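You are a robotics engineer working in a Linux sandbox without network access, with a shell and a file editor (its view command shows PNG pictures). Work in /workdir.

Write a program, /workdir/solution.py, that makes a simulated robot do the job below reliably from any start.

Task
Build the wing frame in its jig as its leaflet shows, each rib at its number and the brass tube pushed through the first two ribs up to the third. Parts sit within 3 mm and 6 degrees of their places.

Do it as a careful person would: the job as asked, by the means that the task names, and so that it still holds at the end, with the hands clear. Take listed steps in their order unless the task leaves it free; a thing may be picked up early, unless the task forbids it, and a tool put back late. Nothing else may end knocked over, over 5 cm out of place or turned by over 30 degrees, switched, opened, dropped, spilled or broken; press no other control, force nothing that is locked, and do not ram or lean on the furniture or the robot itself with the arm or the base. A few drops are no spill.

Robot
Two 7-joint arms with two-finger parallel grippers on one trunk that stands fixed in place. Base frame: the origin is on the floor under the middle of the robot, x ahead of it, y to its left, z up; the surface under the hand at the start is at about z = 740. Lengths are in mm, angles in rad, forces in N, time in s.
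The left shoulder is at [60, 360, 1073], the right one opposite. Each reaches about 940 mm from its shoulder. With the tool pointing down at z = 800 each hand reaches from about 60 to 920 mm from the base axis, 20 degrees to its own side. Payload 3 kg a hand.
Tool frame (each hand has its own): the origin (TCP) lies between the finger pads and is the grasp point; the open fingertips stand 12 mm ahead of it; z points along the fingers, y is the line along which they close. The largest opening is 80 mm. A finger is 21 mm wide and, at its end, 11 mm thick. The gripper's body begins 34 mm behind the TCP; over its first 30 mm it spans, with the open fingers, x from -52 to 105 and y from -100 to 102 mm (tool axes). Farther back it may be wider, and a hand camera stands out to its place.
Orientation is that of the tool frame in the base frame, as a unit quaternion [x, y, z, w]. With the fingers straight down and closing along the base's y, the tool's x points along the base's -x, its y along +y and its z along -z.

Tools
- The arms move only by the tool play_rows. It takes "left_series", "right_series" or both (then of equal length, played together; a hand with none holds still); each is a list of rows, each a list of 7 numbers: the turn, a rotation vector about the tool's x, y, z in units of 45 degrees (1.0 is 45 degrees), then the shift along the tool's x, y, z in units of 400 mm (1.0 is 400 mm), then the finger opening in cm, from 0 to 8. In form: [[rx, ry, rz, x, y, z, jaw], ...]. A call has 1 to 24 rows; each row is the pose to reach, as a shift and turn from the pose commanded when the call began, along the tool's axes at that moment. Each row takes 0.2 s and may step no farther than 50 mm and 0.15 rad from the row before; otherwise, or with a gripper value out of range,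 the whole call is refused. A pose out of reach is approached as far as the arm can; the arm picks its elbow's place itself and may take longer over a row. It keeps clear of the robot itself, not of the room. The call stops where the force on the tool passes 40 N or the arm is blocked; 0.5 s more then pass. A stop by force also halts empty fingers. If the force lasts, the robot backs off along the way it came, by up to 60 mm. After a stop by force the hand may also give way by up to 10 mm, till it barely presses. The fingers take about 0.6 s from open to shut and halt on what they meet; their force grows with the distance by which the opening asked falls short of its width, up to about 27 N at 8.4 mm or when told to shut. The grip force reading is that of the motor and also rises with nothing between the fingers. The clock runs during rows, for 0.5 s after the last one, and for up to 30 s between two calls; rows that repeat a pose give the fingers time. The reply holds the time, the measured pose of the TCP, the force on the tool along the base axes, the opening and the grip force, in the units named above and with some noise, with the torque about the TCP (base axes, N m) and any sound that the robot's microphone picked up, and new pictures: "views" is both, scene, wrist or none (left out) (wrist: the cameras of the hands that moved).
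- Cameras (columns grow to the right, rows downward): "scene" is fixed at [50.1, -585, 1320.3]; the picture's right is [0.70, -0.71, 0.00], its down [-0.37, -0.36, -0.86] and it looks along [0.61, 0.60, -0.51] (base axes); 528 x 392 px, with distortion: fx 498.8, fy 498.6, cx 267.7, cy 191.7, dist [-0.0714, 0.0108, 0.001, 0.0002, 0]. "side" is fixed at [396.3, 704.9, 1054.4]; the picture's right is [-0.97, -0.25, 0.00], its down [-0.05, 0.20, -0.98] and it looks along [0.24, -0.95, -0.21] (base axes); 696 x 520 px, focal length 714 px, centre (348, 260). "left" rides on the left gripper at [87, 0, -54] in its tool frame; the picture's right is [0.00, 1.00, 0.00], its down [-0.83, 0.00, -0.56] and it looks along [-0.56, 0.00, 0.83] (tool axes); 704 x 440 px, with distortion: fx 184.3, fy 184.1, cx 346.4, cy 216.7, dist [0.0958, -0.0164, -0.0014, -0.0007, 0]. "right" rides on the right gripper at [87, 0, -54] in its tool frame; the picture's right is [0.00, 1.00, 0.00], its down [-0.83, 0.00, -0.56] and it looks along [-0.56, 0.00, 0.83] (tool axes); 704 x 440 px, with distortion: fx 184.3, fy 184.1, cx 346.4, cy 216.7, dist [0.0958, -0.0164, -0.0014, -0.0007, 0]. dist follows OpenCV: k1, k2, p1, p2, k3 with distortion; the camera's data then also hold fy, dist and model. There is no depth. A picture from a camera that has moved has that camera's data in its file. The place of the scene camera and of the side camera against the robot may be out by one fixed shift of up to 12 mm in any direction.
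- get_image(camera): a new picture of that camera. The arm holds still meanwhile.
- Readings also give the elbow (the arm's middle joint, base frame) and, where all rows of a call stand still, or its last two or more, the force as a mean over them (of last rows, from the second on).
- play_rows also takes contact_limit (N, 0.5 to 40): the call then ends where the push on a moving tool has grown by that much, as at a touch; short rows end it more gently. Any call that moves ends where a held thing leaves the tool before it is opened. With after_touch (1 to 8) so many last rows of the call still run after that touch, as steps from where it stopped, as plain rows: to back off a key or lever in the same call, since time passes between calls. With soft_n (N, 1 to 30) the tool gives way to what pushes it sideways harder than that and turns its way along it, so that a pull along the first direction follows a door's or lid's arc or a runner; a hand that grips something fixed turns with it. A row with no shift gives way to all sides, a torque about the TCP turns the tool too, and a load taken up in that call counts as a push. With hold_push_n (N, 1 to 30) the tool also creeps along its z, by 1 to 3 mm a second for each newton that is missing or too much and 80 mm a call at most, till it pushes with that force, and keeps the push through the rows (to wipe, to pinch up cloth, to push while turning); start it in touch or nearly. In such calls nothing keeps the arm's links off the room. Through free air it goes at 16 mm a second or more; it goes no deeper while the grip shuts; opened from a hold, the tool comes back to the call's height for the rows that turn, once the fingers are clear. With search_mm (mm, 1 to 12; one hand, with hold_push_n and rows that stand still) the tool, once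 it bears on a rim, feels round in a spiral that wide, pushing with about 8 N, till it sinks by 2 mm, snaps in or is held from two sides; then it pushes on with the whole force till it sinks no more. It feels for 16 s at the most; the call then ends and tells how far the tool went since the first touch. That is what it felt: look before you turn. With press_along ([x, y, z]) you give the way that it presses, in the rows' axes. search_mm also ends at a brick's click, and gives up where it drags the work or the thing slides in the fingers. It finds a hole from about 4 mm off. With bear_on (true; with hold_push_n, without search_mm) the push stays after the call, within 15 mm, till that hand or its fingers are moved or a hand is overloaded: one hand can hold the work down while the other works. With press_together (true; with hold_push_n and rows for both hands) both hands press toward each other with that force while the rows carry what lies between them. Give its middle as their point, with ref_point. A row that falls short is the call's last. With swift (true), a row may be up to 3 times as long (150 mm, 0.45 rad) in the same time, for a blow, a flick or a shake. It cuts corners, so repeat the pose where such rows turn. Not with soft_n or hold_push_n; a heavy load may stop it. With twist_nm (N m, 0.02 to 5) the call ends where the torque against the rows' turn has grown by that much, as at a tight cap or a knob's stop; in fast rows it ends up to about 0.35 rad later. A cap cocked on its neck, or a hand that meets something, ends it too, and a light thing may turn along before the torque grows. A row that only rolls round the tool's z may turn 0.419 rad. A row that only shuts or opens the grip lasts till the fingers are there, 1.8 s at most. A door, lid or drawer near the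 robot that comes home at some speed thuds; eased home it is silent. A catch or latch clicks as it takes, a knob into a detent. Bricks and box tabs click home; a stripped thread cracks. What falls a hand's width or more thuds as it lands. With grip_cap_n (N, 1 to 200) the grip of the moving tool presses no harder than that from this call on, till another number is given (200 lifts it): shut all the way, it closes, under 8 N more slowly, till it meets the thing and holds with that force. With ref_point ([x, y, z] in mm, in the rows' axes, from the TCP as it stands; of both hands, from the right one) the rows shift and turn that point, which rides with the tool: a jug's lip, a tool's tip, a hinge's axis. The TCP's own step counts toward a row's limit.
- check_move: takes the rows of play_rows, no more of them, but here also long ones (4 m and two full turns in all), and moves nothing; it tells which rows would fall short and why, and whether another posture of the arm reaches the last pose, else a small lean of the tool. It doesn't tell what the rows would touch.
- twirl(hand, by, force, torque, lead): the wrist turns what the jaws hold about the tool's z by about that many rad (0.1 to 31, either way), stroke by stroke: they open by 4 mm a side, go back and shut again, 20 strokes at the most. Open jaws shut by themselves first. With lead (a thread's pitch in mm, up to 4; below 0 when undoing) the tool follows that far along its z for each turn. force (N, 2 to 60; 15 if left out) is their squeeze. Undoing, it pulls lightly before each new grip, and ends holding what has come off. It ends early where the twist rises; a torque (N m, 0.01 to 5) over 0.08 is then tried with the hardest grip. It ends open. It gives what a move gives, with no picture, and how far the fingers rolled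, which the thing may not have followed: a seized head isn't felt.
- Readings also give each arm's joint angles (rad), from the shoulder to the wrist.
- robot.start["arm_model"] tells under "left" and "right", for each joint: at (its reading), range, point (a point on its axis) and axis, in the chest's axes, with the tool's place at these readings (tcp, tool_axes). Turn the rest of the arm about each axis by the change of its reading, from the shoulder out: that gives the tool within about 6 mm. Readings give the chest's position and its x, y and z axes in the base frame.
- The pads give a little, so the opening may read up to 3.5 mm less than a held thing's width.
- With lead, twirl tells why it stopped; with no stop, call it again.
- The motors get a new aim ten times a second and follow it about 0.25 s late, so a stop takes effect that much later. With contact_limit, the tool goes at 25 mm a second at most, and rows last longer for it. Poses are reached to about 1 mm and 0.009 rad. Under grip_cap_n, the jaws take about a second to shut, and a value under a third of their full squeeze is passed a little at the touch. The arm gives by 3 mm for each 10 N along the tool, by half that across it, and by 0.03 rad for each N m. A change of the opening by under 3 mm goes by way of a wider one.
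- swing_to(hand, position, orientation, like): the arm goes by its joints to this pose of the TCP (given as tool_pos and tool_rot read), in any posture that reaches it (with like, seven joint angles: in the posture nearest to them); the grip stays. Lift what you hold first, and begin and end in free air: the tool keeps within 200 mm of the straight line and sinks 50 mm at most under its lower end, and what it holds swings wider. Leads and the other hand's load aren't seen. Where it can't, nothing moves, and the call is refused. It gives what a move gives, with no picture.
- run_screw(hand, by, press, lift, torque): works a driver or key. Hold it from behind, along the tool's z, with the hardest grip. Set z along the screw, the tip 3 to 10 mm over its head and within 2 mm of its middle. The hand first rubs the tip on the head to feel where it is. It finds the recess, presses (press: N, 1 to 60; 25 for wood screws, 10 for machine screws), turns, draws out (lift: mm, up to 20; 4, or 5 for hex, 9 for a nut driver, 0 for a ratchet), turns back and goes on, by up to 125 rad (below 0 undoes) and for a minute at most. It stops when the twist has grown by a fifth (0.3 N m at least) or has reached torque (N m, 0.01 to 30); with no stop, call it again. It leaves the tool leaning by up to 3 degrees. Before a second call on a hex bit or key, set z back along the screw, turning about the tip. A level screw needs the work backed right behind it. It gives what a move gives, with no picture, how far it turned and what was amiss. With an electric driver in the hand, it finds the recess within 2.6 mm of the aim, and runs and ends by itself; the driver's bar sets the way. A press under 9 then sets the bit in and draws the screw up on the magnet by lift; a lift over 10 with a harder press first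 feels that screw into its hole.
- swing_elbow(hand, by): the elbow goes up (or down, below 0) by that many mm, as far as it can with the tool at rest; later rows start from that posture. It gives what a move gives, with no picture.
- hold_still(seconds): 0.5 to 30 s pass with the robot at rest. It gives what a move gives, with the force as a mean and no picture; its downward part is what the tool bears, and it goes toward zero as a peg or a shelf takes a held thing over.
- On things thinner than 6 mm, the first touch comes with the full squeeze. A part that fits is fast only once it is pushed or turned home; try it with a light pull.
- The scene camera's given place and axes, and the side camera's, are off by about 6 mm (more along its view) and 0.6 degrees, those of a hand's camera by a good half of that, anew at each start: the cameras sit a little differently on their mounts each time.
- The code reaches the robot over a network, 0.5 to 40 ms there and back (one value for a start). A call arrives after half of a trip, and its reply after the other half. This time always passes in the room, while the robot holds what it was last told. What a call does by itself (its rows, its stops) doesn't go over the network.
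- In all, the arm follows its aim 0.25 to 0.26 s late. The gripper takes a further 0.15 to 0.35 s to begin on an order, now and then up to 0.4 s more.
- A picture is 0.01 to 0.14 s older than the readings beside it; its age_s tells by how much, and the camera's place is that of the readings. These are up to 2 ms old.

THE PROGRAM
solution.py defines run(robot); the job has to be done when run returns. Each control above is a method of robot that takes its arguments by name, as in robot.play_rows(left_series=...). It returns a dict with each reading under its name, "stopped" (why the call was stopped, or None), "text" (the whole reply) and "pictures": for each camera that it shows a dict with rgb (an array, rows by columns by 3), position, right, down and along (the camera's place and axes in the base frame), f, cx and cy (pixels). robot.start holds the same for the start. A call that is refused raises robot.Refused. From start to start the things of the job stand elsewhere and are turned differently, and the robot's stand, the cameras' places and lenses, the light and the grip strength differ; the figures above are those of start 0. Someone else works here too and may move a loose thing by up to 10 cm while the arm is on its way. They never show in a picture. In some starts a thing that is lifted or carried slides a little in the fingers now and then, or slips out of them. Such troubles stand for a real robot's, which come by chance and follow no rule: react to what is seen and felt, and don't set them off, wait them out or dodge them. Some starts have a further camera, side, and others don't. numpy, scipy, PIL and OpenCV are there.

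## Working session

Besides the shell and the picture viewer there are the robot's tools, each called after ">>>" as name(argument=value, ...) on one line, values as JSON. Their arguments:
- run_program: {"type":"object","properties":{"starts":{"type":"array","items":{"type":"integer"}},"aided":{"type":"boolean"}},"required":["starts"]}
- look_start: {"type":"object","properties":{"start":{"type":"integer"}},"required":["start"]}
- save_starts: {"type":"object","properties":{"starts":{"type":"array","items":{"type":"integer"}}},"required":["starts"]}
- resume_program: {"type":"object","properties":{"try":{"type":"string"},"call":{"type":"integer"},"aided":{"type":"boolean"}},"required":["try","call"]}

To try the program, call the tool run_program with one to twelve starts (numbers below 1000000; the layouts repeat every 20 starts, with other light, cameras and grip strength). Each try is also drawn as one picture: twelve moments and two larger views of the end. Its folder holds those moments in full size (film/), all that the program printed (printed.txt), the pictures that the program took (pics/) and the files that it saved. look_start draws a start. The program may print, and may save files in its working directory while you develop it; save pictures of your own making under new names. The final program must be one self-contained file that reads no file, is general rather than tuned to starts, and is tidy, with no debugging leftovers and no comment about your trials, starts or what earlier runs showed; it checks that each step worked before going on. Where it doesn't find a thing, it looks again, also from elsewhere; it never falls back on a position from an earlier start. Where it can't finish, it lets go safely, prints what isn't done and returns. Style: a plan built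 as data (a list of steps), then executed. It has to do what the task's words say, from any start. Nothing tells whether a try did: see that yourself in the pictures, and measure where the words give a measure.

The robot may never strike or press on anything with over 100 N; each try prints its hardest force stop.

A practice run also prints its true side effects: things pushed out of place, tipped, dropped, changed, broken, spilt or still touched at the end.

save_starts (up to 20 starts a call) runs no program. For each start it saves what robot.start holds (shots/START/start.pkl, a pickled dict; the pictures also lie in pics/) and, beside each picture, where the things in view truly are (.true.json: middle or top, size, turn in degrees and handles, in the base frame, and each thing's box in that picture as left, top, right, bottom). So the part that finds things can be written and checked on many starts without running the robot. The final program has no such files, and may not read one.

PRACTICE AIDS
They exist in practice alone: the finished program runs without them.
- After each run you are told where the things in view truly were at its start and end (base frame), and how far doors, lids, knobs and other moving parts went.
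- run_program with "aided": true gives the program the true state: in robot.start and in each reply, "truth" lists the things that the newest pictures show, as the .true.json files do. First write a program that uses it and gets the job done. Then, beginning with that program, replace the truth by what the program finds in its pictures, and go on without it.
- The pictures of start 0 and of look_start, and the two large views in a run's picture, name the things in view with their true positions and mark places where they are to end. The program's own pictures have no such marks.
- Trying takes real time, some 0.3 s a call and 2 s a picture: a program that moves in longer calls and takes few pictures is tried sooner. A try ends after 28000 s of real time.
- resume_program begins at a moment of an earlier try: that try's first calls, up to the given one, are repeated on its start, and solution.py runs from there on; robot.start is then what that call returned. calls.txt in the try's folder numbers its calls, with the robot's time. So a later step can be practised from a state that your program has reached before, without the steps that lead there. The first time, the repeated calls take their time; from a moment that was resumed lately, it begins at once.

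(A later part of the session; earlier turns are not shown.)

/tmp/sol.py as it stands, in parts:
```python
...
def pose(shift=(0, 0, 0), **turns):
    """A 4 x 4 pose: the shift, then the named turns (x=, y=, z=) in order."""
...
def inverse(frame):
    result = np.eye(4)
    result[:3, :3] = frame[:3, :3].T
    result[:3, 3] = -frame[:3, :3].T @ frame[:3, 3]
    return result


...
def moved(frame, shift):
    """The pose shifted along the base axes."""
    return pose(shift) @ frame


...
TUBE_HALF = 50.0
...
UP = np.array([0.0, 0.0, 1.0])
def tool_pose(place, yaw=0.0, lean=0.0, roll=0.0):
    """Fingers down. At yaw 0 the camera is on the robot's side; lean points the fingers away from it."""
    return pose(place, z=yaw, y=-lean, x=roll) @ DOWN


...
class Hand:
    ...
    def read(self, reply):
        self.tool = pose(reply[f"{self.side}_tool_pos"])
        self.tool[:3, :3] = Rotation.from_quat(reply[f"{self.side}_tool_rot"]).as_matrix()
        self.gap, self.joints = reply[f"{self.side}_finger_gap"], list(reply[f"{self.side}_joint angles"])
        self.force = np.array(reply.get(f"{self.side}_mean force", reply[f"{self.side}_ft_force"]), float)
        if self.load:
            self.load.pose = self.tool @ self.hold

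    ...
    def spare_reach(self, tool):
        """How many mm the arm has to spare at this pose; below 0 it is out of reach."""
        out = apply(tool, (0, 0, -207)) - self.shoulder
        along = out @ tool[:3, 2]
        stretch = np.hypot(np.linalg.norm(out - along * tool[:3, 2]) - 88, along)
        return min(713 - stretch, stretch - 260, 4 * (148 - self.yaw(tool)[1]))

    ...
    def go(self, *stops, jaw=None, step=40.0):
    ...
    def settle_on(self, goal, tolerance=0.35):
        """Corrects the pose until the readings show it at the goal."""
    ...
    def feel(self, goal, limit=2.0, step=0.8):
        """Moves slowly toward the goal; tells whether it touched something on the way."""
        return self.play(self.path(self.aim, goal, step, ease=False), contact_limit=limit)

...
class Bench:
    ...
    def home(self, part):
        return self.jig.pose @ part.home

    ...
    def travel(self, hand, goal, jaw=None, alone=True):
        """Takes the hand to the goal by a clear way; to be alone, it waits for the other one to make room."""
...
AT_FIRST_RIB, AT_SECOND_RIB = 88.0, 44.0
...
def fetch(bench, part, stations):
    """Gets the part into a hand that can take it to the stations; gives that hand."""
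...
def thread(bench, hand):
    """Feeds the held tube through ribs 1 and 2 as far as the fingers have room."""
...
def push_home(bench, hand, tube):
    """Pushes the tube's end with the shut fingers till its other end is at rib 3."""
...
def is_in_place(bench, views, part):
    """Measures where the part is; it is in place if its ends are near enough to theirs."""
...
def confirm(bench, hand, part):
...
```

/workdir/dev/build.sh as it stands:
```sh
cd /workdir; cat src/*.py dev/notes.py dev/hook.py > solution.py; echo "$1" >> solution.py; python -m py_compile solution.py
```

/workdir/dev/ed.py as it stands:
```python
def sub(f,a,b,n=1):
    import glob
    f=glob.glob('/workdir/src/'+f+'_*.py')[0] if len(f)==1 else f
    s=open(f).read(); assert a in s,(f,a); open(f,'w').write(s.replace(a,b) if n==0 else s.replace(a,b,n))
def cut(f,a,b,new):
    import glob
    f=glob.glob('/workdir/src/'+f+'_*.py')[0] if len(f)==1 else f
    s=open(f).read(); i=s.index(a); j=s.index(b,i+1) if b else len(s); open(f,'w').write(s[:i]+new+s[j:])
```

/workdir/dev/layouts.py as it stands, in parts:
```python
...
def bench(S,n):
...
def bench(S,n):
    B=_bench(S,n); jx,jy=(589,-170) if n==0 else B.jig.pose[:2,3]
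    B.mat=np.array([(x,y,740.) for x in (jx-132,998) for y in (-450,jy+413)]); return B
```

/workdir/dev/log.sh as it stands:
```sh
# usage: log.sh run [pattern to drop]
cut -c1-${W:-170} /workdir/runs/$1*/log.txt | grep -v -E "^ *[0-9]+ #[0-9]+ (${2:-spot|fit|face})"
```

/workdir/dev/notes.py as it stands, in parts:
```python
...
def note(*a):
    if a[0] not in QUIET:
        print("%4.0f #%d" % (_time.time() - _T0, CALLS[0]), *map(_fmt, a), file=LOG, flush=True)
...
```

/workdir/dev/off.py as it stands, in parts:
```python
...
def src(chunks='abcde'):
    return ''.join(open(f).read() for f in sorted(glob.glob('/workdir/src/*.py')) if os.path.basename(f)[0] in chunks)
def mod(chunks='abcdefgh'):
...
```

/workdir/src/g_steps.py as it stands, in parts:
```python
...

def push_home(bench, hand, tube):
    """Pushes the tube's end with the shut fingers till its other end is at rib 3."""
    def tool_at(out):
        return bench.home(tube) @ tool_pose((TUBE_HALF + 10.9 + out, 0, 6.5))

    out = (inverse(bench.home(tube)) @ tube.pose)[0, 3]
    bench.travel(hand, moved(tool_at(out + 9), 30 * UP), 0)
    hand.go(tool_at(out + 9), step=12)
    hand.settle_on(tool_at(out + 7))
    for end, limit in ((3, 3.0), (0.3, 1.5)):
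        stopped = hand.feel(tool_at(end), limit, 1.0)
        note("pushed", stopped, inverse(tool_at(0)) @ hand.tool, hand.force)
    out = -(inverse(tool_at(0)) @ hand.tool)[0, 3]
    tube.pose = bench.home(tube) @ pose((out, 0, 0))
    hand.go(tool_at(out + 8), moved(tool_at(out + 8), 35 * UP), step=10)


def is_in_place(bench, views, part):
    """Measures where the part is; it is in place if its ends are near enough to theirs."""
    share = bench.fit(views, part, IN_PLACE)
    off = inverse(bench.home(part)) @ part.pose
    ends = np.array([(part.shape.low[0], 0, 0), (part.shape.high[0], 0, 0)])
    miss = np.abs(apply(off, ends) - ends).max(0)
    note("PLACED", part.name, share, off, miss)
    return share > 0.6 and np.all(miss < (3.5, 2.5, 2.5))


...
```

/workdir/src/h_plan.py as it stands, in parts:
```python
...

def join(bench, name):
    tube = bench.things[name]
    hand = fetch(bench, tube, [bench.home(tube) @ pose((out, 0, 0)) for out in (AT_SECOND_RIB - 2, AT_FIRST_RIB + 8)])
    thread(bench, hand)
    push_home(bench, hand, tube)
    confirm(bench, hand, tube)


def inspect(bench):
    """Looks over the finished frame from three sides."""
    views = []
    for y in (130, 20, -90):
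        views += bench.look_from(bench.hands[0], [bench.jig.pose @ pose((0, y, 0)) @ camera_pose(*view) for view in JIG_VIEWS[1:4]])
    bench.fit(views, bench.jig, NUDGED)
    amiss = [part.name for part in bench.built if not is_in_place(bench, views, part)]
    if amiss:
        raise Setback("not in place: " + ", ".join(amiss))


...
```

View /workdir/pics/sheet.png

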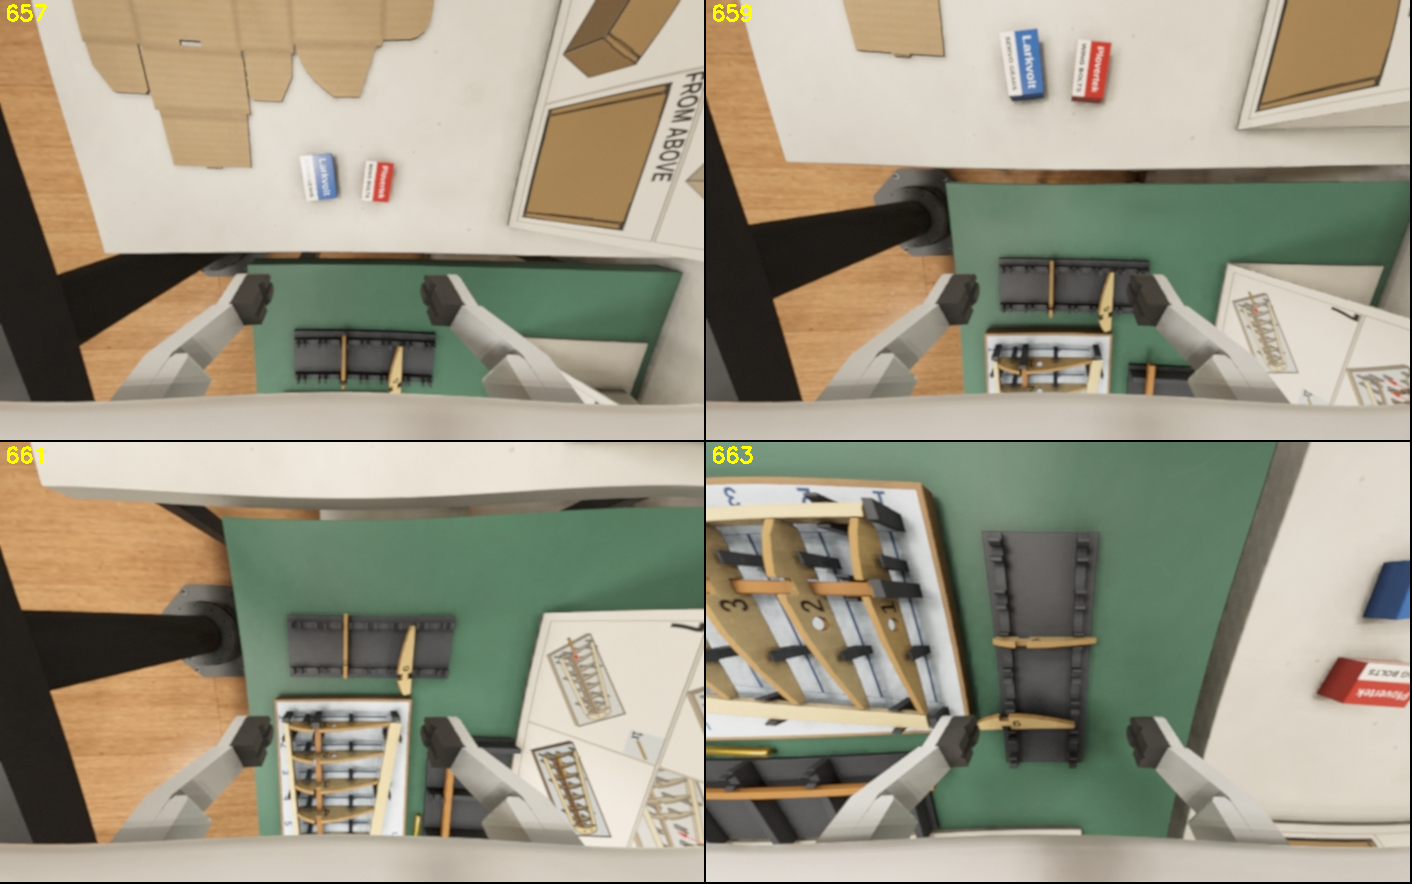

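```bash
cd /workdir/dev; cat > e1.py <<'EOF'
from ed import *
cut('g','def push_home(','def is_in_place(','''def push_home(bench, tube):
    """Pushes the tube's end with shut fingers till its other end is at rib 3; gives the hand that did it."""
    def tool_at(out, flip):
        return bench.home(tube) @ tool_pose((TUBE_HALF + 10.9 + out, 0, 6.5), flip)

    def spare(hand, flip):
        return min(hand.spare_reach(tool_at(out, flip)) for out in (0, AT_SECOND_RIB + 10))

    hand, flip = max(itertools.product(bench.hands, (0, 180)), key=lambda choice: spare(*choice))
    out = (inverse(bench.home(tube)) @ tube.pose)[0, 3]
    bench.travel(hand, moved(tool_at(out + 9, flip), 30 * UP), 0)
    hand.go(tool_at(out + 9, flip), step=12)
    hand.settle_on(tool_at(out + 7, flip))
    for end, limit in ((3, 3.0), (0.3, 1.5)):
        hand.feel(tool_at(min(out, end), flip), limit, 1.0)
        note("pushed", inverse(bench.home(tube)) @ hand.tool, hand.force)
    out = (hand.tool - tool_at(0, flip))[:3, 3] @ bench.home(tube)[:3, 0]
    tube.pose = bench.home(tube) @ pose((out, 0, 0))
    hand.go(tool_at(out + 8, flip), moved(tool_at(out + 8, flip), 35 * UP), step=10)
    return hand


''')
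cut('h','def join(','def inspect(','''def join(bench, name):
    """Feeds the tube into ribs 1 and 2, unless it is in them already, and pushes it home."""
    tube = bench.things[name]
    if tube.pose is None or np.any(np.abs(inverse(bench.home(tube)) @ tube.pose)[:3, 3] > (AT_SECOND_RIB, 3, 3)):
        stations = [bench.home(tube) @ pose((out, 0, 0)) for out in (AT_SECOND_RIB - 2, AT_FIRST_RIB + 8)]
        thread(bench, fetch(bench, tube, stations))
    confirm(bench, push_home(bench, tube), tube)


''')
EOF
PYTHONPATH=. python e1.py; cat notes.py; cd ..; sh dev/build.sh 'RESUME="/workdir/runs/028_start61/state_689.pkl"'
```

```text
import time as _time
_T0 = _time.time()
def _fmt(a):
    if isinstance(a, np.ndarray) and a.shape == (4, 4):
        return "[%.2f %.2f %.2f | %.2f %.2f %.2f]" % (*a[:3, 3], *Rotation.from_matrix(a[:3, :3]).as_euler("ZYX", degrees=True)[::-1])
    if isinstance(a, (np.ndarray, list, tuple)):
        return "(" + " ".join(_fmt(b) for b in a) + ")"
    if isinstance(a, (float, np.floating)):
        return "%.2f" % a
    return str(a)
LOG = open("log.txt", "w")
QUIET = set()
def note(*a):
    if a[0] not in QUIET:
        print("%4.0f #%d" % (_time.time() - _T0, CALLS[0]), *map(_fmt, a), file=LOG, flush=True)
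CALLS = [0]
def describe(g, source):
    e = Rotation.from_matrix((inverse(g.hold) @ DOWN)[:3, :3]).as_euler('ZYX', degrees=True); r = np.degrees(np.linalg.norm(untwist(inverse(source) @ g.tool @ g.hold)[3:]))
    return '%s%s x%.0f z%.1f l%.0f r%.0f o%.0f c%.0f%s' % (g.hand.side[0].upper(), 'f' if abs(e[0]) > 90 else '', *inverse(g.hold)[[0, 2], 3], -e[1], r, g.opening, g.cost, '' if g.rest is None else ' REST')
def describe_push(p):
    e = Rotation.from_matrix((p.start @ DOWN)[:3, :3]).as_euler('ZYX', degrees=True)
    return '%s:%s y%.0f l%.0f by(%.0f %.0f)' % ('drag' if p.on_top else 'rake', p.hand.side[0].upper(), e[0], -e[1], *p.shift[:2])
QUIET.add("fit?")
```

>>> resume_program(try="028_start61", call=689, aided=true)

```text
start 61: the program ran to its end; ended at 1225 s after 104 calls; force stops 0; side effects: none; picture: runs/029_start61/film.png
truly, at the start (base frame, mm): wing jig middle [639.0, -70.0, 763.0], turned -90.0 degrees; first rib middle [638.0, 231.0, 762.0], turned -8.0 degrees; second rib middle [733.0, 216.0, 762.0], turned -8.0 degrees; third rib middle [574.0, 236.0, 762.0], turned -8.0 degrees; fourth rib middle [669.0, 221.0, 762.0], turned -8.0 degrees; fifth rib middle [542.0, 237.0, 762.0], turned -8.0 degrees; sixth rib middle [700.0, 212.0, 762.0], turned -8.0 degrees; seventh rib middle [605.0, 224.0, 762.0], turned -8.0 degrees; spruce spar middle [800.0, -70.0, 761.0], turned -90.0 degrees; spruce spar middle [823.0, -70.0, 761.0], turned -90.0 degrees; balsa leading edge middle [846.0, -70.0, 763.0], turned -90.0 degrees; balsa trailing edge middle [873.0, -70.0, 761.0], turned -90.0 degrees; brass joiner tube middle [755.0, -15.0, 744.0], turned 91.0 degrees; balsa tip block middle [823.0, 250.0, 750.0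], turned 17.0 degrees; rib holder middle [636.0, 216.0, 749.0], turned -8.0 degrees; brass nose weight middle [580.0, -370.0, 752.0], turned -90.0 degrees
truly, at the end (base frame, mm): wing jig middle [639.0, -70.0, 763.0], turned -90.0 degrees; first rib middle [635.0, 90.0, 777.0], turned -90.0 degrees; second rib middle [633.0, 46.0, 777.0], turned -90.0 degrees; third rib middle [631.0, 2.0, 777.0], turned -90.0 degrees; fourth rib middle [629.0, -42.0, 777.0], turned -90.0 degrees; fifth rib middle [627.0, -86.0, 777.0], turned -90.0 degrees; sixth rib middle [625.0, -130.0, 777.0], turned -90.0 degrees; seventh rib middle [623.0, -173.0, 777.0], turned -90.0 degrees; spruce spar middle [605.0, -54.0, 784.0], turned -90.0 degrees; spruce spar middle [605.0, -53.0, 770.0], turned -90.0 degrees; balsa leading edge middle [571.0, -52.0, 772.0], turned -87.0 degrees; balsa trailing edge middle [691.0, -53.0, 770.0], turned -98.0 degrees; brass joiner tube middle [627.0, 54.0, 775.0], turned 90.0 degrees; balsa tip block middle [626.0, -216.0, 777.0], turned -90.0 degrees; green outer wing middle [580.0, -513.0, 763.0], turned -90.0 degrees; green wing's holder middle [580.0, -525.0, 749.0], turned -90.0 degrees
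truly, parts that move: brown mailer right lid wing turns from 90 (shut) to 0 (open) degrees: 0 at the start, 0 to 0 on the way, 0 at the end; brown mailer right back ear turns from 90 (shut) to 0 (open) degrees: 0 at the start, 0 to 0 on the way, 0 at the end
UNDONE 0
```

```bash
cd /workdir; cat > dev/final.py <<'EOF'
import glob,re,ast
t=''.join(open(f).read() for f in sorted(glob.glob('/workdir/src/*.py')))
t=re.sub(r'(?m)^\s*note\(.*\)\n','',t)
ast.parse(t); assert 'note(' not in t
open('/workdir/final.py','w').write(t); print(t.count('\n'),'lines; longest',max(map(len,t.split('\n'))))
EOF
python dev/final.py; python -m pyflakes final.py 2>&1 | head; sh dev/build.sh ''
```

```text
1538 lines; longest 132
python3.13: No module named pyflakes
```

>>> run_program(starts=[74,79,68,73,76,70], aided=true)

```text
start 74: the program ran to its end; ended at 1702 s after 1052 calls; force stops 0; side effects: none; picture: runs/030_start74/film.png
truly, at the start (base frame, mm): wing jig middle [639.0, -120.0, 763.0], turned -90.0 degrees; first rib middle [639.0, 204.0, 762.0], turned 20.0 degrees; second rib middle [730.0, 235.0, 762.0], turned 20.0 degrees; third rib middle [580.0, 179.0, 762.0], turned 20.0 degrees; fourth rib middle [671.0, 209.0, 762.0], turned 20.0 degrees; fifth rib middle [551.0, 164.0, 762.0], turned 20.0 degrees; sixth rib middle [702.0, 216.0, 762.0], turned 20.0 degrees; seventh rib middle [612.0, 182.0, 762.0], turned 20.0 degrees; spruce spar middle [797.0, -122.0, 761.0], turned -91.0 degrees; spruce spar middle [820.0, -123.0, 761.0], turned -91.0 degrees; balsa leading edge middle [843.0, -123.0, 763.0], turned -91.0 degrees; balsa trailing edge middle [870.0, -123.0, 761.0], turned -91.0 degrees; brass joiner tube middle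 [774.0, -122.0, 762.0], turned -91.0 degrees; balsa tip block middle [830.0, 137.0, 750.0], turned 13.0 degrees; rib holder middle [644.0, 190.0, 749.0], turned 20.0 degrees; brass nose weight middle [580.0, -420.0, 752.0], turned -90.0 degrees
truly, at the end (base frame, mm): wing jig middle [639.0, -120.0, 763.0], turned -90.0 degrees; first rib middle [635.0, 40.0, 777.0], turned -90.0 degrees; second rib middle [634.0, -4.0, 777.0], turned -90.0 degrees; third rib middle [631.0, -48.0, 777.0], turned -90.0 degrees; fourth rib middle [629.0, -92.0, 777.0], turned -90.0 degrees; fifth rib middle [627.0, -136.0, 777.0], turned -90.0 degrees; sixth rib middle [625.0, -180.0, 777.0], turned -90.0 degrees; seventh rib middle [623.0, -224.0, 777.0], turned -90.0 degrees; spruce spar middle [605.0, -104.0, 784.0], turned -90.0 degrees; spruce spar middle [605.0, -103.0, 770.0], turned -90.0 degrees; balsa leading edge middle [570.0, -102.0, 772.0], turned -87.0 degrees; balsa trailing edge middle [691.0, -104.0, 770.0], turned -98.0 degrees; brass joiner tube middle [627.0, 5.0, 775.0], turned -89.0 degrees; balsa tip block middle [626.0, -266.0, 777.0], turned -90.0 degrees; green outer wing middle [580.0, -563.0, 763.0], turned -90.0 degrees; green wing's holder middle [580.0, -575.0, 749.0], turned -90.0 degrees
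truly, parts that move: brown mailer right lid wing turns from 90 (shut) to 0 (open) degrees: 0 at the start, 0 to 0 on the way, 0 at the end; brown mailer right back ear turns from 90 (shut) to 0 (open) degrees: 0 at the start, 0 to 0 on the way, 0 at the end
set the tip block on its pins: the tip block has moved
set the tip block on its pins: the left hand stopped in row 6 (left hand): the held thing left the tool; the commanded pose is now the measured one
push the tube through ribs 1 and 2 up to rib 3: the tube does not go through the ribs
UNDONE 0

start 79: the program ran to its end; ended at 1210 s after 762 calls; force stops 0; side effects: none; picture: runs/030_start79/film.png
truly, at the start (base frame, mm): wing jig middle [639.0, -70.0, 763.0], turned -90.0 degrees; first rib middle [680.0, 211.0, 762.0], turned 4.0 degrees; second rib middle [776.0, 216.0, 762.0], turned 4.0 degrees; third rib middle [617.0, 203.0, 762.0], turned 4.0 degrees; fourth rib middle [713.0, 208.0, 762.0], turned 4.0 degrees; fifth rib middle [585.0, 197.0, 762.0], turned 4.0 degrees; sixth rib middle [745.0, 206.0, 762.0], turned 4.0 degrees; seventh rib middle [649.0, 197.0, 762.0], turned 4.0 degrees; spruce spar middle [786.0, -68.0, 761.0], turned -89.0 degrees; spruce spar middle [809.0, -68.0, 761.0], turned -89.0 degrees; balsa leading edge middle [832.0, -67.0, 763.0], turned -89.0 degrees; balsa trailing edge middle [859.0, -67.0, 761.0], turned -89.0 degrees; brass joiner tube middle [763.0, -68.0, 762.0], turned -89.0 degrees; balsa tip block middle [828.0, 266.0, 750.0], turned -2.0 degrees; rib holder middle [681.0, 196.0, 749.0], turned 4.0 degrees; yellow flight battery middle [655.0, -370.0, 752.0], turned -86.0 degrees
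truly, at the end (base frame, mm): wing jig middle [639.0, -70.0, 763.0], turned -90.0 degrees; first rib middle [635.0, 90.0, 777.0], turned -90.0 degrees; second rib middle [633.0, 46.0, 777.0], turned -90.0 degrees; third rib middle [631.0, 2.0, 777.0], turned -90.0 degrees; fourth rib middle [629.0, -42.0, 777.0], turned -90.0 degrees; fifth rib middle [627.0, -86.0, 777.0], turned -90.0 degrees; sixth rib middle [625.0, -130.0, 777.0], turned -90.0 degrees; seventh rib middle [623.0, -173.0, 777.0], turned -90.0 degrees; spruce spar middle [605.0, -54.0, 784.0], turned -90.0 degrees; spruce spar middle [605.0, -53.0, 770.0], turned -90.0 degrees; balsa leading edge middle [571.0, -52.0, 772.0], turned -87.0 degrees; balsa trailing edge middle [690.0, -53.0, 770.0], turned -98.0 degrees; brass joiner tube middle [627.0, 55.0, 775.0], turned -90.0 degrees; balsa tip block middle [626.0, -216.0, 777.0], turned -90.0 degrees; green outer wing middle [580.0, -513.0, 763.0], turned -90.0 degrees; green wing's holder middle [580.0, -525.0, 749.0], turned -90.0 degrees
truly, parts that move: brown mailer right lid wing turns from 90 (shut) to 0 (open) degrees: 0 at the start, 0 to 0 on the way, 0 at the end; brown mailer right back ear turns from 90 (shut) to 0 (open) degrees: 0 at the start, 0 to 0 on the way, 0 at the end
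UNDONE 0

start 68: the program ran to its end; ended at 1284 s after 799 calls; force stops 0; side effects: none; picture: runs/030_start68/film.png
truly, at the start (base frame, mm): wing jig middle [589.0, -120.0, 763.0], turned -90.0 degrees; first rib middle [614.0, 204.0, 762.0], turned 4.0 degrees; second rib middle [710.0, 208.0, 762.0], turned 4.0 degrees; third rib middle [551.0, 196.0, 762.0], turned 4.0 degrees; fourth rib middle [647.0, 200.0, 762.0], turned 4.0 degrees; fifth rib middle [519.0, 189.0, 762.0], turned 4.0 degrees; sixth rib middle [679.0, 198.0, 762.0], turned 4.0 degrees; seventh rib middle [583.0, 190.0, 762.0], turned 4.0 degrees; spruce spar middle [741.0, -101.0, 761.0], turned -90.0 degrees; spruce spar middle [764.0, -101.0, 761.0], turned -90.0 degrees; balsa leading edge middle [787.0, -101.0, 763.0], turned -90.0 degrees; balsa trailing edge middle [814.0, -101.0, 761.0], turned -90.0 degrees; brass joiner tube middle [718.0, -80.0, 760.0], turned 87.0 degrees; balsa tip block middle [793.0, 183.0, 750.0], turned 3.0 degrees; rib holder middle [615.0, 189.0, 749.0], turned 4.0 degrees; yellow flight battery middle [605.0, -420.0, 752.0], turned -86.0 degrees
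truly, at the end (base frame, mm): wing jig middle [589.0, -120.0, 763.0], turned -90.0 degrees; first rib middle [584.0, 41.0, 777.0], turned -90.0 degrees; second rib middle [582.0, -3.0, 777.0], turned -90.0 degrees; third rib middle [580.0, -47.0, 777.0], turned -90.0 degrees; fourth rib middle [578.0, -91.0, 777.0], turned -90.0 degrees; fifth rib middle [577.0, -136.0, 777.0], turned -90.0 degrees; sixth rib middle [575.0, -180.0, 777.0], turned -90.0 degrees; seventh rib middle [573.0, -224.0, 777.0], turned -90.0 degrees; spruce spar middle [554.0, -104.0, 784.0], turned -90.0 degrees; spruce spar middle [555.0, -103.0, 770.0], turned -90.0 degrees; balsa leading edge middle [520.0, -102.0, 772.0], turned -87.0 degrees; balsa trailing edge middle [641.0, -103.0, 770.0], turned -98.0 degrees; brass joiner tube middle [718.0, -86.0, 762.0], turned 90.0 degrees; balsa tip block middle [576.0, -266.0, 777.0], turned -90.0 degrees; green outer wing middle [530.0, -563.0, 763.0], turned -90.0 degrees; brown mailer right lid wing middle [585.0, 540.0, 741.0], turned to 0.0 degrees (shut 90.0, open 0.0)
truly, parts that move: brown mailer right lid wing turns from 90 (shut) to 0 (open) degrees: 0 at the start, 0 to 0 on the way, 0 at the end; brown mailer lid turns from 90 (shut) to 0 (open) degrees: -0 at the start, -0 to -0 on the way, -0 at the end
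push the tube through ribs 1 and 2 up to rib 3: the right hand stopped in row 1 (right hand): the held thing left the tool; the commanded pose is now the measured one
push the tube through ribs 1 and 2 up to rib 3: there is no room to grip the tube
push the tube through ribs 1 and 2 up to rib 3: there is no room to grip the tube
push the tube through ribs 1 and 2 up to rib 3: there is no room to grip the tube
UNDONE 2

start 73: the program ran to its end; ended at 1262 s after 794 calls; force stops 0; side effects: none; picture: runs/030_start73/film.png
truly, at the start (base frame, mm): wing jig middle [589.0, -170.0, 763.0], turned -90.0 degrees; first rib middle [620.0, 157.0, 762.0], turned 0.0 degrees; second rib middle [716.0, 156.0, 762.0], turned 0.0 degrees; third rib middle [556.0, 152.0, 762.0], turned 0.0 degrees; fourth rib middle [652.0, 151.0, 762.0], turned 0.0 degrees; fifth rib middle [524.0, 148.0, 762.0], turned 0.0 degrees; sixth rib middle [684.0, 147.0, 762.0], turned 0.0 degrees; seventh rib middle [588.0, 145.0, 762.0], turned 0.0 degrees; spruce spar middle [750.0, -170.0, 761.0], turned -90.0 degrees; spruce spar middle [773.0, -170.0, 761.0], turned -90.0 degrees; balsa leading edge middle [796.0, -170.0, 763.0], turned -90.0 degrees; balsa trailing edge middle [823.0, -170.0, 761.0], turned -90.0 degrees; brass joiner tube middle [714.0, -96.0, 754.0], turned -104.0 degrees; balsa tip block middle [770.0, 46.0, 750.0], turned -5.0 degrees; rib holder middle [620.0, 142.0, 749.0], turned 0.0 degrees; blue spares carton middle [560.0, 368.0, 748.0], turned -84.0 degrees
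truly, at the end (base frame, mm): wing jig middle [589.0, -170.0, 763.0], turned -90.0 degrees; first rib middle [585.0, -10.0, 777.0], turned -90.0 degrees; second rib middle [583.0, -54.0, 777.0], turned -90.0 degrees; third rib middle [581.0, -98.0, 777.0], turned -90.0 degrees; fourth rib middle [579.0, -141.0, 777.0], turned -90.0 degrees; fifth rib middle [577.0, -185.0, 777.0], turned -90.0 degrees; sixth rib middle [575.0, -230.0, 777.0], turned -90.0 degrees; seventh rib middle [573.0, -273.0, 777.0], turned -90.0 degrees; spruce spar middle [555.0, -154.0, 784.0], turned -90.0 degrees; spruce spar middle [555.0, -152.0, 770.0], turned -90.0 degrees; balsa leading edge middle [521.0, -152.0, 772.0], turned -87.0 degrees; balsa trailing edge middle [641.0, -153.0, 770.0], turned -98.0 degrees; brass joiner tube middle [577.0, -44.0, 775.0], turned -90.0 degrees; balsa tip block middle [576.0, -316.0, 777.0], turned -90.0 degrees; green outer wing middle [530.0, -613.0, 763.0], turned -90.0 degrees; blue canopy middle [659.0, -545.0, 751.0], turned -90.0 degrees
truly, parts that move: brown mailer lid turns from 90 (shut) to 0 (open) degrees: -0 at the start, -0 to -0 on the way, -0 at the end; brown mailer tuck flap turns from 90 (shut) to 0 (open) degrees: -0 at the start, -0 to -0 on the way, -0 at the end
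UNDONE 0

start 76: the program ran to its end; ended at 1849 s after 1238 calls; force stops 0; side effects: none; picture: runs/030_start76/film.png
truly, at the start (base frame, mm): wing jig middle [639.0, -220.0, 763.0], turned -90.0 degrees; first rib middle [675.0, 54.0, 762.0], turned -1.0 degrees; second rib middle [771.0, 51.0, 762.0], turned -1.0 degrees; third rib middle [611.0, 51.0, 762.0], turned -1.0 degrees; fourth rib middle [707.0, 47.0, 762.0], turned -1.0 degrees; fifth rib middle [579.0, 47.0, 762.0], turned -1.0 degrees; sixth rib middle [739.0, 43.0, 762.0], turned -1.0 degrees; seventh rib middle [643.0, 42.0, 762.0], turned -1.0 degrees; spruce spar middle [800.0, -220.0, 761.0], turned -90.0 degrees; spruce spar middle [823.0, -220.0, 761.0], turned -90.0 degrees; balsa leading edge middle [846.0, -220.0, 763.0], turned -90.0 degrees; balsa trailing edge middle [873.0, -220.0, 761.0], turned -90.0 degrees; brass joiner tube middle [755.0, -282.0, 744.0], turned 86.0 degrees; balsa tip block middle [842.0, 1.0, 750.0], turned -10.0 degrees; rib holder middle [675.0, 39.0, 749.0], turned -1.0 degrees; brass nose weight middle [580.0, -520.0, 752.0], turned -90.0 degrees
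truly, at the end (base frame, mm): wing jig middle [639.0, -220.0, 763.0], turned -90.0 degrees; first rib middle [635.0, -60.0, 777.0], turned -90.0 degrees; second rib middle [632.0, -104.0, 777.0], turned -90.0 degrees; third rib middle [630.0, -148.0, 777.0], turned -90.0 degrees; fourth rib middle [628.0, -192.0, 777.0], turned -90.0 degrees; fifth rib middle [626.0, -236.0, 777.0], turned -90.0 degrees; sixth rib middle [625.0, -280.0, 777.0], turned -90.0 degrees; seventh rib middle [623.0, -324.0, 777.0], turned -90.0 degrees; spruce spar middle [604.0, -204.0, 784.0], turned -90.0 degrees; spruce spar middle [605.0, -203.0, 770.0], turned -90.0 degrees; balsa leading edge middle [570.0, -202.0, 772.0], turned -87.0 degrees; balsa trailing edge middle [691.0, -203.0, 770.0], turned -98.0 degrees; brass joiner tube middle [627.0, -1.0, 757.0], turned -90.0 degrees; balsa tip block middle [626.0, -366.0, 777.0], turned -89.0 degrees; brass nose weight middle [580.0, -520.0, 752.0], turned -90.0 degrees; yellow flight battery middle [655.0, -520.0, 752.0], turned -86.0 degrees
truly, parts that move: brown mailer lid turns from 90 (shut) to 0 (open) degrees: -0 at the start, -0 to -0 on the way, -0 at the end; brown mailer back wall turns from 90 (shut) to 0 (open) degrees: -0 at the start, -0 to -0 on the way, -0 at the end; brown mailer right lid wing turns from 90 (shut) to 0 (open) degrees: 0 at the start, 0 to 0 on the way, 0 at the end
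push the tube through ribs 1 and 2 up to rib 3: the tube does not go through the ribs
push the tube through ribs 1 and 2 up to rib 3: the tube does not go through the ribs
push the tube through ribs 1 and 2 up to rib 3: the tube does not go through the ribs
push the tube through ribs 1 and 2 up to rib 3: the right hand stopped in row 1 (right hand): the held thing left the tool; the commanded pose is now the measured one
UNDONE 2

start 70: the program ran to its end; ended at 1193 s after 756 calls; force stops 0; side effects: none; picture: runs/030_start70/film.png
truly, at the start (base frame, mm): wing jig middle [589.0, -70.0, 763.0], turned -90.0 degrees; first rib middle [603.0, 229.0, 762.0], turned -8.0 degrees; second rib middle [698.0, 214.0, 762.0], turned -8.0 degrees; third rib middle [539.0, 233.0, 762.0], turned -8.0 degrees; fourth rib middle [634.0, 219.0, 762.0], turned -8.0 degrees; fifth rib middle [507.0, 233.0, 762.0], turned -8.0 degrees; sixth rib middle [665.0, 210.0, 762.0], turned -8.0 degrees; seventh rib middle [570.0, 221.0, 762.0], turned -8.0 degrees; spruce spar middle [745.0, -56.0, 761.0], turned -92.0 degrees; spruce spar middle [768.0, -57.0, 761.0], turned -92.0 degrees; balsa leading edge middle [791.0, -58.0, 763.0], turned -92.0 degrees; balsa trailing edge middle [818.0, -58.0, 761.0], turned -92.0 degrees; brass joiner tube middle [722.0, -55.0, 762.0], turned -92.0 degrees; balsa tip block middle [766.0, 167.0, 750.0], turned 8.0 degrees; rib holder middle [601.0, 214.0, 749.0], turned -8.0 degrees; blue spares carton middle [560.0, 467.0, 748.0], turned -84.0 degrees
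truly, at the end (base frame, mm): wing jig middle [589.0, -70.0, 763.0], turned -90.0 degrees; first rib middle [585.0, 90.0, 777.0], turned -90.0 degrees; second rib middle [583.0, 46.0, 777.0], turned -90.0 degrees; third rib middle [581.0, 2.0, 777.0], turned -90.0 degrees; fourth rib middle [579.0, -42.0, 777.0], turned -90.0 degrees; fifth rib middle [577.0, -86.0, 777.0], turned -90.0 degrees; sixth rib middle [575.0, -130.0, 777.0], turned -90.0 degrees; seventh rib middle [573.0, -174.0, 777.0], turned -90.0 degrees; spruce spar middle [555.0, -54.0, 784.0], turned -90.0 degrees; spruce spar middle [555.0, -53.0, 770.0], turned -90.0 degrees; balsa leading edge middle [521.0, -52.0, 772.0], turned -87.0 degrees; balsa trailing edge middle [640.0, -53.0, 770.0], turned -98.0 degrees; brass joiner tube middle [577.0, 54.0, 775.0], turned -90.0 degrees; balsa tip block middle [576.0, -216.0, 777.0], turned -90.0 degrees; green outer wing middle [530.0, -513.0, 763.0], turned -90.0 degrees; brown mailer right lid wing middle [585.0, 589.0, 741.0], turned to 0.0 degrees (shut 90.0, open 0.0)
truly, parts that move: brown mailer right lid wing turns from 90 (shut) to 0 (open) degrees: 0 at the start, 0 to 0 on the way, 0 at the end
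UNDONE 0
```

```bash
cd /workdir; for r in 68 74; do echo == $r; W=170 sh dev/log.sh 030_start$r 'face|ribs|press |spot|fit|parked|drag|found [^t]' | sed -n '/STEP push the tube/,$p' | head -70; done
```

```text
== 68
 979 #715 STEP push the tube through ribs 1 and 2 up to rib 3 0
 980 #715 route tube 33.00 R x30 z9.0 l8 r0 o11 c33 None
 990 #722 route tube 33.00 R x30 z9.0 l8 r0 o11 c33 None
 993 #724 last look tube 0.95 93 [0.58 -0.04 -0.24 | 0.00 0.00 0.01]
1002 #740 gripped tube 6.90 (-0.12 0.06 -0.14) (0.11 -0.05 0.10)
1005 #743 stopped stopped in row 1 (right hand): the held thing left the tool; the commanded pose is now the measured one
1005 #743 SHORT [577.19 129.93 814.74 | 179.93 7.95 -90.01] [719.00 -53.50 835.20 | -179.62 21.04 -92.40] 104.33 time: 1149.1 (-0.02 0.86 0.49 1.59 -0.04 0.63 -1.21)
1005 #743 SETBACK the right hand stopped in row 1 (right hand): the held thing left the tool; the commanded pose is now the measured one 
1012 #748 T-moved tube (718.00 -80.00 760.00 87.00 13.00) (718.00 -86.00 762.00 90.00 72.00)
1038 #762 found tube 0.98 [718.39 -87.30 760.83 | 0.00 -1.02 90.04]
1039 #762 STEP push the tube through ribs 1 and 2 up to rib 3 1
1041 #762 SETBACK there is no room to grip the tube 
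1072 #778 found tube 0.96 [718.14 -86.94 761.42 | 0.00 0.20 89.80]
1072 #778 STEP push the tube through ribs 1 and 2 up to rib 3 2
1074 #778 SETBACK there is no room to grip the tube 
1107 #797 found tube 0.97 [718.02 -86.97 761.80 | 0.00 -0.87 90.21]
1107 #797 STEP push the tube through ribs 1 and 2 up to rib 3 3
1108 #797 SETBACK there is no room to grip the tube 
1115 #799 UNDONE (push the tube through ribs 1 and 2 up to rib 3 check the whole frame)
== 74
1176 #817 STEP push the tube through ribs 1 and 2 up to rib 3 0
1177 #817 route tube 8.00 R x18 z2.0 l0 r0 o13 c8 None
1188 #824 route tube 8.00 R x18 z2.0 l0 r0 o13 c8 None
1191 #826 last look tube 0.95 98 [0.42 0.03 -0.18 | 0.00 0.00 0.10]
1201 #840 gripped tube 7.00 (-0.24 -0.11 -0.18) (0.05 0.18 -0.07)
1208 #844 T-held tube (0.17 0.40 -1.43) (-90.00 3.00)
1209 #844 HOLD tube 0.82 0.36 7.00
1217 #851 fed 88.00 ((0 0) (0 0)) True [87.41 -0.24 -0.18 | -0.10 0.02 -0.19] (-0.20 0.70 0.70)
1227 #860 fed 88.00 ((-1 0) (-1 0)) True [87.40 -0.94 0.42 | -0.10 0.02 -0.19] (0.10 1.40 0.30)
1234 #869 fed 88.00 ((1 0) (1 0)) True [87.51 1.51 -0.09 | -0.10 0.02 0.29] (-0.10 0.40 0.20)
1241 #876 fed 88.00 ((0 1) (0 1)) True [87.51 0.25 1.14 | 0.30 -0.22 -0.11] (-0.80 1.20 0.20)
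1249 #885 fed 88.00 ((0 -1) (0 -1)) True [87.61 -0.40 -0.98 | -0.10 0.02 -0.03] (-0.20 0.90 1.10)
1254 #888 fed 88.00 ((-2 0) (-2 0)) True [87.50 -2.89 -0.57 | -0.10 0.02 -0.03] (-0.10 2.50 0.20)
1261 #897 fed 88.00 ((2 0) (2 0)) True [87.71 1.61 -0.59 | -0.10 0.02 -0.03] (-1.10 1.00 -1.10)
1268 #906 fed 88.00 ((0 2) (0 2)) True [86.70 0.34 2.22 | -0.26 0.02 -0.44] (0.80 0.10 0.00)
1275 #915 fed 88.00 ((0 -2) (0 -2)) True [87.50 -0.24 -0.91 | 0.14 0.27 0.13] (0.30 1.10 0.30)
1277 #916 SETBACK the tube does not go through the ribs 
1286 #923 lowered [-0.39 -0.10 -3.30 | 0.08 0.08 0.00] (-0.10 0.40 -0.40)
1295 #930 T-moved tube (627.00 101.00 804.00 -90.00 3.00) (773.00 -122.00 762.00 -91.00 0.00)
1315 #944 found tube 0.95 [772.16 -121.47 762.14 | -0.12 -2.60 91.02]
1316 #944 STEP push the tube through ribs 1 and 2 up to rib 3 1
1317 #944 route tube 16.00 R x18 z2.0 l-8 r0 o13 c16 None
1329 #953 route tube 12.50 R x18 z2.0 l0 r0 o11 c12 None
1331 #955 last look tube 0.95 99 [0.47 0.04 -0.30 | 0.00 0.00 0.10]
1339 #971 gripped tube 6.70 (0.29 0.26 -0.17) (0.40 0.09 0.46)
1345 #975 T-held tube (0.09 0.53 -0.47) (-90.00 4.00)
1345 #975 HOLD tube 0.92 0.26 6.70
1354 #985 fed 88.00 ((0 0) (0 0)) True [84.98 0.30 0.18 | -0.17 0.00 0.15] (-0.20 0.40 -0.90)
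1362 #994 fed 88.00 ((-1 0) (-1 0)) False [82.18 -0.51 0.16 | 0.24 -0.08 -0.09] (-0.20 -0.60 -0.70)
1373 #1001 fed 44.00 ((-1 0) (-1 0)) True [41.78 -1.54 0.09 | -0.00 0.00 -0.01] (0.90 -0.70 0.30)
1380 #1006 fed 44.00 ((-1 0) (-2 0)) False [41.28 -0.85 0.09 | -0.00 0.00 1.28] (0.60 0.30 0.90)
1402 #1022 pushed [63.97 0.16 6.11 | 179.92 0.09 0.15] (0.70 -0.60 0.70)
1403 #1023 pushed [61.77 0.26 6.11 | 179.92 0.09 0.15] (-0.30 -0.40 0.00)
1407 #1026 T-moved tube (626.00 100.00 806.00 -90.00 4.00) (627.00 5.00 775.00 -89.00 0.00)
1410 #1028 PLACED tube 0.92 [-0.09 -0.24 0.73 | 0.02 1.00 0.59] (0.10 0.76 1.60)
1410 #1028 STATE check the whole frame
1410 #1028 STEP check the whole frame 0
1439 #1050 PLACED tip block 0.91 [0.03 -0.21 0.01 | 0.24 -0.08 0.43] (0.04 0.60 0.09)
1440 #1050 PLACED lower spar 0.91 [0.01 -0.47 -0.26 | 0.36 -0.17 0.06] (0.01 0.61 0.69)
1440 #1050 PLACED leading edge 0.98 [0.90 0.53 0.27 | 1.33 -0.10 -0.01] (0.90 0.57 0.54)
1441 #1050 PLACED trailing edge 0.91 [-0.56 -0.41 0.26 | -0.47 -0.21 0.18] (0.56 0.88 0.81)
1442 #1050 PLACED rib 1 0.92 [0.09 -0.18 0.61 | 1.08 0.03 -0.27] (0.09 0.64 0.63)
1442 #1050 PLACED rib 2 0.97 [0.43 -0.28 0.40 | -0.43 0.03 -0.24] (0.43 0.66 0.42)
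1443 #1050 PLACED rib 3 0.95 [0.21 -0.30 0.42 | -0.57 0.04 -0.04] (0.21 0.36 0.44)
1443 #1050 PLACED rib 4 0.96 [-0.19 -0.15 0.25 | -0.34 -0.08 -0.07] (0.19 0.24 0.36)
1444 #1050 PLACED rib 5 0.92 [-0.09 0.07 0.19 | -0.33 -0.08 -0.05] (0.09 0.09 0.29)
1444 #1050 PLACED rib 6 0.94 [-0.20 0.09 0.11 | 0.02 -0.19 -0.13] (0.21 0.15 0.33)
1445 #1050 PLACED rib 7 0.93 [-0.51 0.45 0.21 | 0.03 -0.02 -0.02] (0.51 0.45 0.23)
1445 #1050 PLACED upper spar 0.97 [-0.84 -0.19 0.34 | 0.29 -0.03 -0.09] (0.84 0.43 0.43)
1446 #1050 PLACED tube 0.96 [0.89 -0.48 -0.71 | 0.10 0.16 0.46] (0.90 0.89 0.85)
1453 #1052 UNDONE ()
```

```bash
cd /workdir; for r in 76; do echo == $r; W=170 sh dev/log.sh 030_start$r 'face|ribs|press |spot|fit|parked|drag|found [^t]' | sed -n '/STEP push the tube/,$p' | head -120; done
```

```text
== 76
 975 #743 STEP push the tube through ribs 1 and 2 up to rib 3 0
 981 #743 route tube 29.30 R x18 z9.0 l0 r0 o13 c16 drag:R y-4 l0 by(2 -60)
1000 #751 route tube 29.30 R x18 z9.0 l0 r0 o13 c16 drag:R y-4 l-0 by(2 -60)
1006 #753 last look tube 0.79 102 [0.07 -0.22 -0.39 | -0.00 0.00 -0.06]
1011 #761 shove down True (0.04 -0.30 -0.53) (-0.70 -0.50 0.30)
1019 #768 shoved (2.74 -60.20 -0.63) (2.08 -59.96 0.00) (-0.40 0.90 2.70)
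1022 #769 route tube 15.50 R x18 z9.0 l0 r0 o13 c16 None
1026 #771 T-moved tube (755.00 -282.00 744.00 86.00 18.00) (758.00 -340.00 744.00 86.00 18.00)
1032 #775 route tube 15.50 R x18 z9.0 l0 r0 o13 c16 None
1035 #777 last look tube 0.94 104 [0.47 -0.14 -0.54 | -0.00 0.00 -0.03]
1043 #792 gripped tube 6.90 (-0.16 -0.09 0.56) (-0.16 -0.10 0.08)
1055 #797 T-held tube (-0.33 0.68 0.11) (-90.00 20.00)
1055 #797 HOLD tube 0.93 -0.97 6.90
1066 #807 fed 88.00 ((0 0) (0 0)) True [87.55 0.08 0.53 | -0.05 -0.38 0.24] (-0.10 1.10 0.90)
1074 #816 fed 88.00 ((-1 0) (-1 0)) True [87.84 -1.02 0.43 | 0.11 0.27 0.32] (0.00 0.30 -0.20)
1082 #825 fed 88.00 ((1 0) (1 0)) True [87.61 1.16 0.40 | 0.03 -0.13 0.32] (-0.20 0.20 1.00)
1088 #830 fed 88.00 ((0 1) (0 1)) True [87.61 0.02 1.70 | 0.03 -0.13 -0.16] (0.80 0.20 -0.50)
1096 #839 fed 88.00 ((0 -1) (0 -1)) True [87.66 0.04 -0.40 | -0.13 0.19 0.32] (-0.20 0.70 -0.50)
1104 #848 fed 88.00 ((-2 0) (-2 0)) True [87.79 -1.65 0.73 | -0.05 -0.05 0.00] (0.30 0.90 -0.40)
1112 #857 fed 88.00 ((2 0) (2 0)) True [87.83 1.72 1.15 | 0.19 0.35 -0.08] (-0.40 1.00 -0.40)
1120 #866 fed 88.00 ((0 2) (0 2)) True [87.68 -0.81 2.45 | 0.03 0.03 -0.08] (-0.50 0.30 -0.40)
1125 #869 fed 88.00 ((0 -2) (0 -2)) True [87.76 -0.11 -1.40 | 0.03 0.19 -0.08] (0.10 1.30 -0.20)
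1126 #870 SETBACK the tube does not go through the ribs 
1143 #877 lowered [0.85 0.93 -10.20 | -0.08 0.08 -0.08] (0.10 0.40 0.40)
1153 #884 T-moved tube (627.00 0.00 805.00 -90.00 20.00) (758.00 -340.00 744.00 86.00 18.00)
1181 #898 found tube 0.91 [758.11 -339.61 743.88 | 0.00 -0.00 86.18]
1182 #898 STEP push the tube through ribs 1 and 2 up to rib 3 1
1183 #898 route tube 15.50 R x18 z9.0 l0 r0 o13 c16 None
1202 #907 route tube 15.50 R x18 z9.0 l0 r0 o13 c16 None
1205 #909 last look tube 0.93 104 [0.97 0.28 -0.37 | -0.00 0.00 0.03]
1217 #925 gripped tube 7.10 (0.27 -0.38 -0.81) (0.24 -0.04 -0.08)
1229 #930 T-held tube (-0.02 -0.38 -3.43) (-90.00 19.00)
1229 #930 HOLD tube 0.40 0.83 7.10
1240 #940 fed 88.00 ((0 0) (0 0)) True [87.36 -0.09 0.50 | 0.16 -0.33 0.24] (-0.60 0.90 0.00)
1248 #949 fed 88.00 ((-1 0) (-1 0)) True [87.36 -0.73 0.50 | 0.16 -0.33 -0.25] (-0.20 0.40 0.50)
1256 #958 fed 88.00 ((1 0) (1 0)) True [87.59 0.64 -0.54 | -0.01 0.16 -0.25] (0.60 0.20 -0.50)
1263 #967 fed 88.00 ((0 1) (0 1)) True [87.31 -0.02 1.23 | -0.09 0.08 0.24] (0.50 1.00 -0.20)
1270 #976 fed 88.00 ((0 -1) (0 -1)) True [87.45 0.86 -0.97 | 0.08 -0.25 -0.25] (0.30 1.20 1.30)
1277 #985 fed 88.00 ((-2 0) (-2 0)) True [87.18 -2.35 -0.02 | -0.09 0.24 0.32] (0.00 1.30 0.10)
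1284 #994 fed 88.00 ((2 0) (2 0)) True [87.45 1.86 0.73 | 0.08 -0.25 -0.25] (-1.10 2.10 -0.10)
1289 #1000 fed 88.00 ((0 2) (0 2)) True [87.53 -0.20 2.68 | 0.08 -0.08 -0.09] (-0.40 0.10 0.20)
1294 #1006 fed 88.00 ((0 -2) (0 -2)) True [87.33 0.20 -1.52 | 0.08 -0.08 -0.09] (0.00 0.60 -0.10)
1296 #1007 SETBACK the tube does not go through the ribs 
1307 #1015 lowered [0.86 -0.34 -11.29 | -0.00 0.00 0.08] (-0.50 -0.80 -0.20)
1314 #1022 T-moved tube (627.00 1.00 802.00 -90.00 19.00) (759.00 -341.00 744.00 86.00 18.00)
1331 #1033 found tube 0.91 [758.70 -340.88 743.95 | 0.00 -0.00 86.07]
1332 #1033 STEP push the tube through ribs 1 and 2 up to rib 3 2
1332 #1033 route tube 15.50 R x18 z9.0 l0 r0 o13 c16 None
1349 #1042 route tube 36.07 R x18 z9.0 l0 r0 o9 c36 None
1352 #1044 last look tube 0.93 104 [0.45 -0.41 -0.38 | -0.00 0.00 0.09]
1356 #1048 gripped tube 7.10 (0.12 -0.30 0.16) (0.02 0.08 0.19)
1366 #1053 T-held tube (-0.36 -0.53 -2.67) (-90.00 19.00)
1367 #1053 HOLD tube 0.32 2.12 7.10
1373 #1060 fed 88.00 ((0 0) (0 0)) True [87.63 0.08 0.22 | -0.08 0.08 0.06] (0.30 -0.10 -0.10)
1379 #1069 fed 88.00 ((-1 0) (-1 0)) True [87.62 -0.59 0.02 | -0.08 0.08 -0.02] (-0.40 1.00 -0.40)
1385 #1076 fed 88.00 ((1 0) (1 0)) True [87.69 0.77 -0.10 | 0.32 0.32 -0.02] (0.20 1.20 -0.30)
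1392 #1085 fed 88.00 ((0 1) (0 1)) True [87.74 0.29 1.20 | -0.16 -0.00 -0.02] (0.00 0.80 -0.30)
1397 #1091 fed 88.00 ((0 -1) (0 -1)) True [87.94 -0.01 -0.60 | -0.16 -0.00 -0.02] (0.10 1.40 0.00)
1401 #1096 fed 88.00 ((-2 0) (-2 0)) True [87.74 -2.03 0.10 | -0.16 -0.00 0.06] (-0.30 0.80 0.30)
1405 #1100 fed 88.00 ((2 0) (2 0)) True [87.60 2.03 0.78 | 0.24 0.24 0.06] (0.20 1.00 -1.00)
1412 #1109 fed 88.00 ((0 2) (0 2)) True [87.64 -0.13 2.50 | -0.16 -0.00 0.06] (-0.20 0.80 0.50)
1419 #1118 fed 88.00 ((0 -2) (0 -2)) True [87.65 -0.67 -1.83 | -0.40 -0.08 -0.26] (0.60 1.20 -0.40)
1421 #1119 SETBACK the tube does not go through the ribs 
1432 #1126 lowered [0.52 0.05 -8.80 | 0.09 0.24 0.08] (0.00 -0.50 0.60)
1441 #1133 T-moved tube (626.00 -1.00 802.00 -90.00 19.00) (759.00 -341.00 744.00 86.00 18.00)
1464 #1147 found tube 0.88 [758.02 -341.43 746.92 | -0.17 0.19 -93.82]
1464 #1147 STEP push the tube through ribs 1 and 2 up to rib 3 3
1465 #1147 route tube 15.50 R x18 z9.0 l0 r0 o13 c16 None
1480 #1156 route tube 15.50 R x18 z9.0 l0 r0 o13 c16 None
1483 #1158 last look tube 0.92 102 [1.11 -0.00 -0.50 | -0.00 0.00 0.08]
1490 #1171 gripped tube 6.60 (-0.18 0.25 -0.06) (0.17 0.15 0.15)
1501 #1176 T-held tube (0.11 0.47 -2.14) (-90.00 18.00)
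1501 #1176 HOLD tube 0.60 0.17 7.00
1511 #1186 fed 88.00 ((0 0) (0 0)) True [87.53 0.39 0.54 | -0.00 -0.01 -0.10] (0.50 0.60 -0.80)
1518 #1195 fed 88.00 ((-1 0) (-1 0)) True [87.43 -1.99 1.74 | 0.16 -0.01 -0.10] (0.20 0.90 -0.20)
1523 #1201 fed 88.00 ((1 0) (1 0)) True [87.63 1.41 0.54 | 0.16 -0.01 -0.10] (-0.20 1.40 0.10)
1530 #1210 fed 88.00 ((0 1) (0 1)) True [87.34 0.13 2.32 | 0.40 -0.09 0.30] (0.60 0.00 0.30)
1538 #1219 fed 88.00 ((0 -1) (0 -1)) True [87.51 0.51 -1.11 | -0.00 -0.49 -0.18] (0.40 1.00 0.00)
1545 #1228 fed 88.00 ((-2 0) (-2 0)) True [87.55 -2.64 0.39 | -0.00 -0.17 0.30] (0.20 0.30 0.20)
1550 #1233 fed 88.00 ((2 0) (2 0)) True [87.56 1.81 0.09 | -0.00 -0.17 -0.18] (0.70 0.60 -0.10)
1552 #1235 stopped stopped in row 1 (right hand): the held thing left the tool; the commanded pose is now the measured one
1552 #1235 SHORT [626.25 13.17 786.85 | 180.00 -0.01 -89.90] [626.50 12.70 785.50 | 180.00 0.16 -90.08] 117.54 time: 1839.7 (0.35 0.81 0.26 1.66 -0.29 0.71 -0.82)
1553 #1236 SETBACK the right hand stopped in row 1 (right hand): the held thing left the tool; the commanded pose is now the measured one 
1556 #1238 UNDONE (push the tube through ribs 1 and 2 up to rib 3 check the whole frame)
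```

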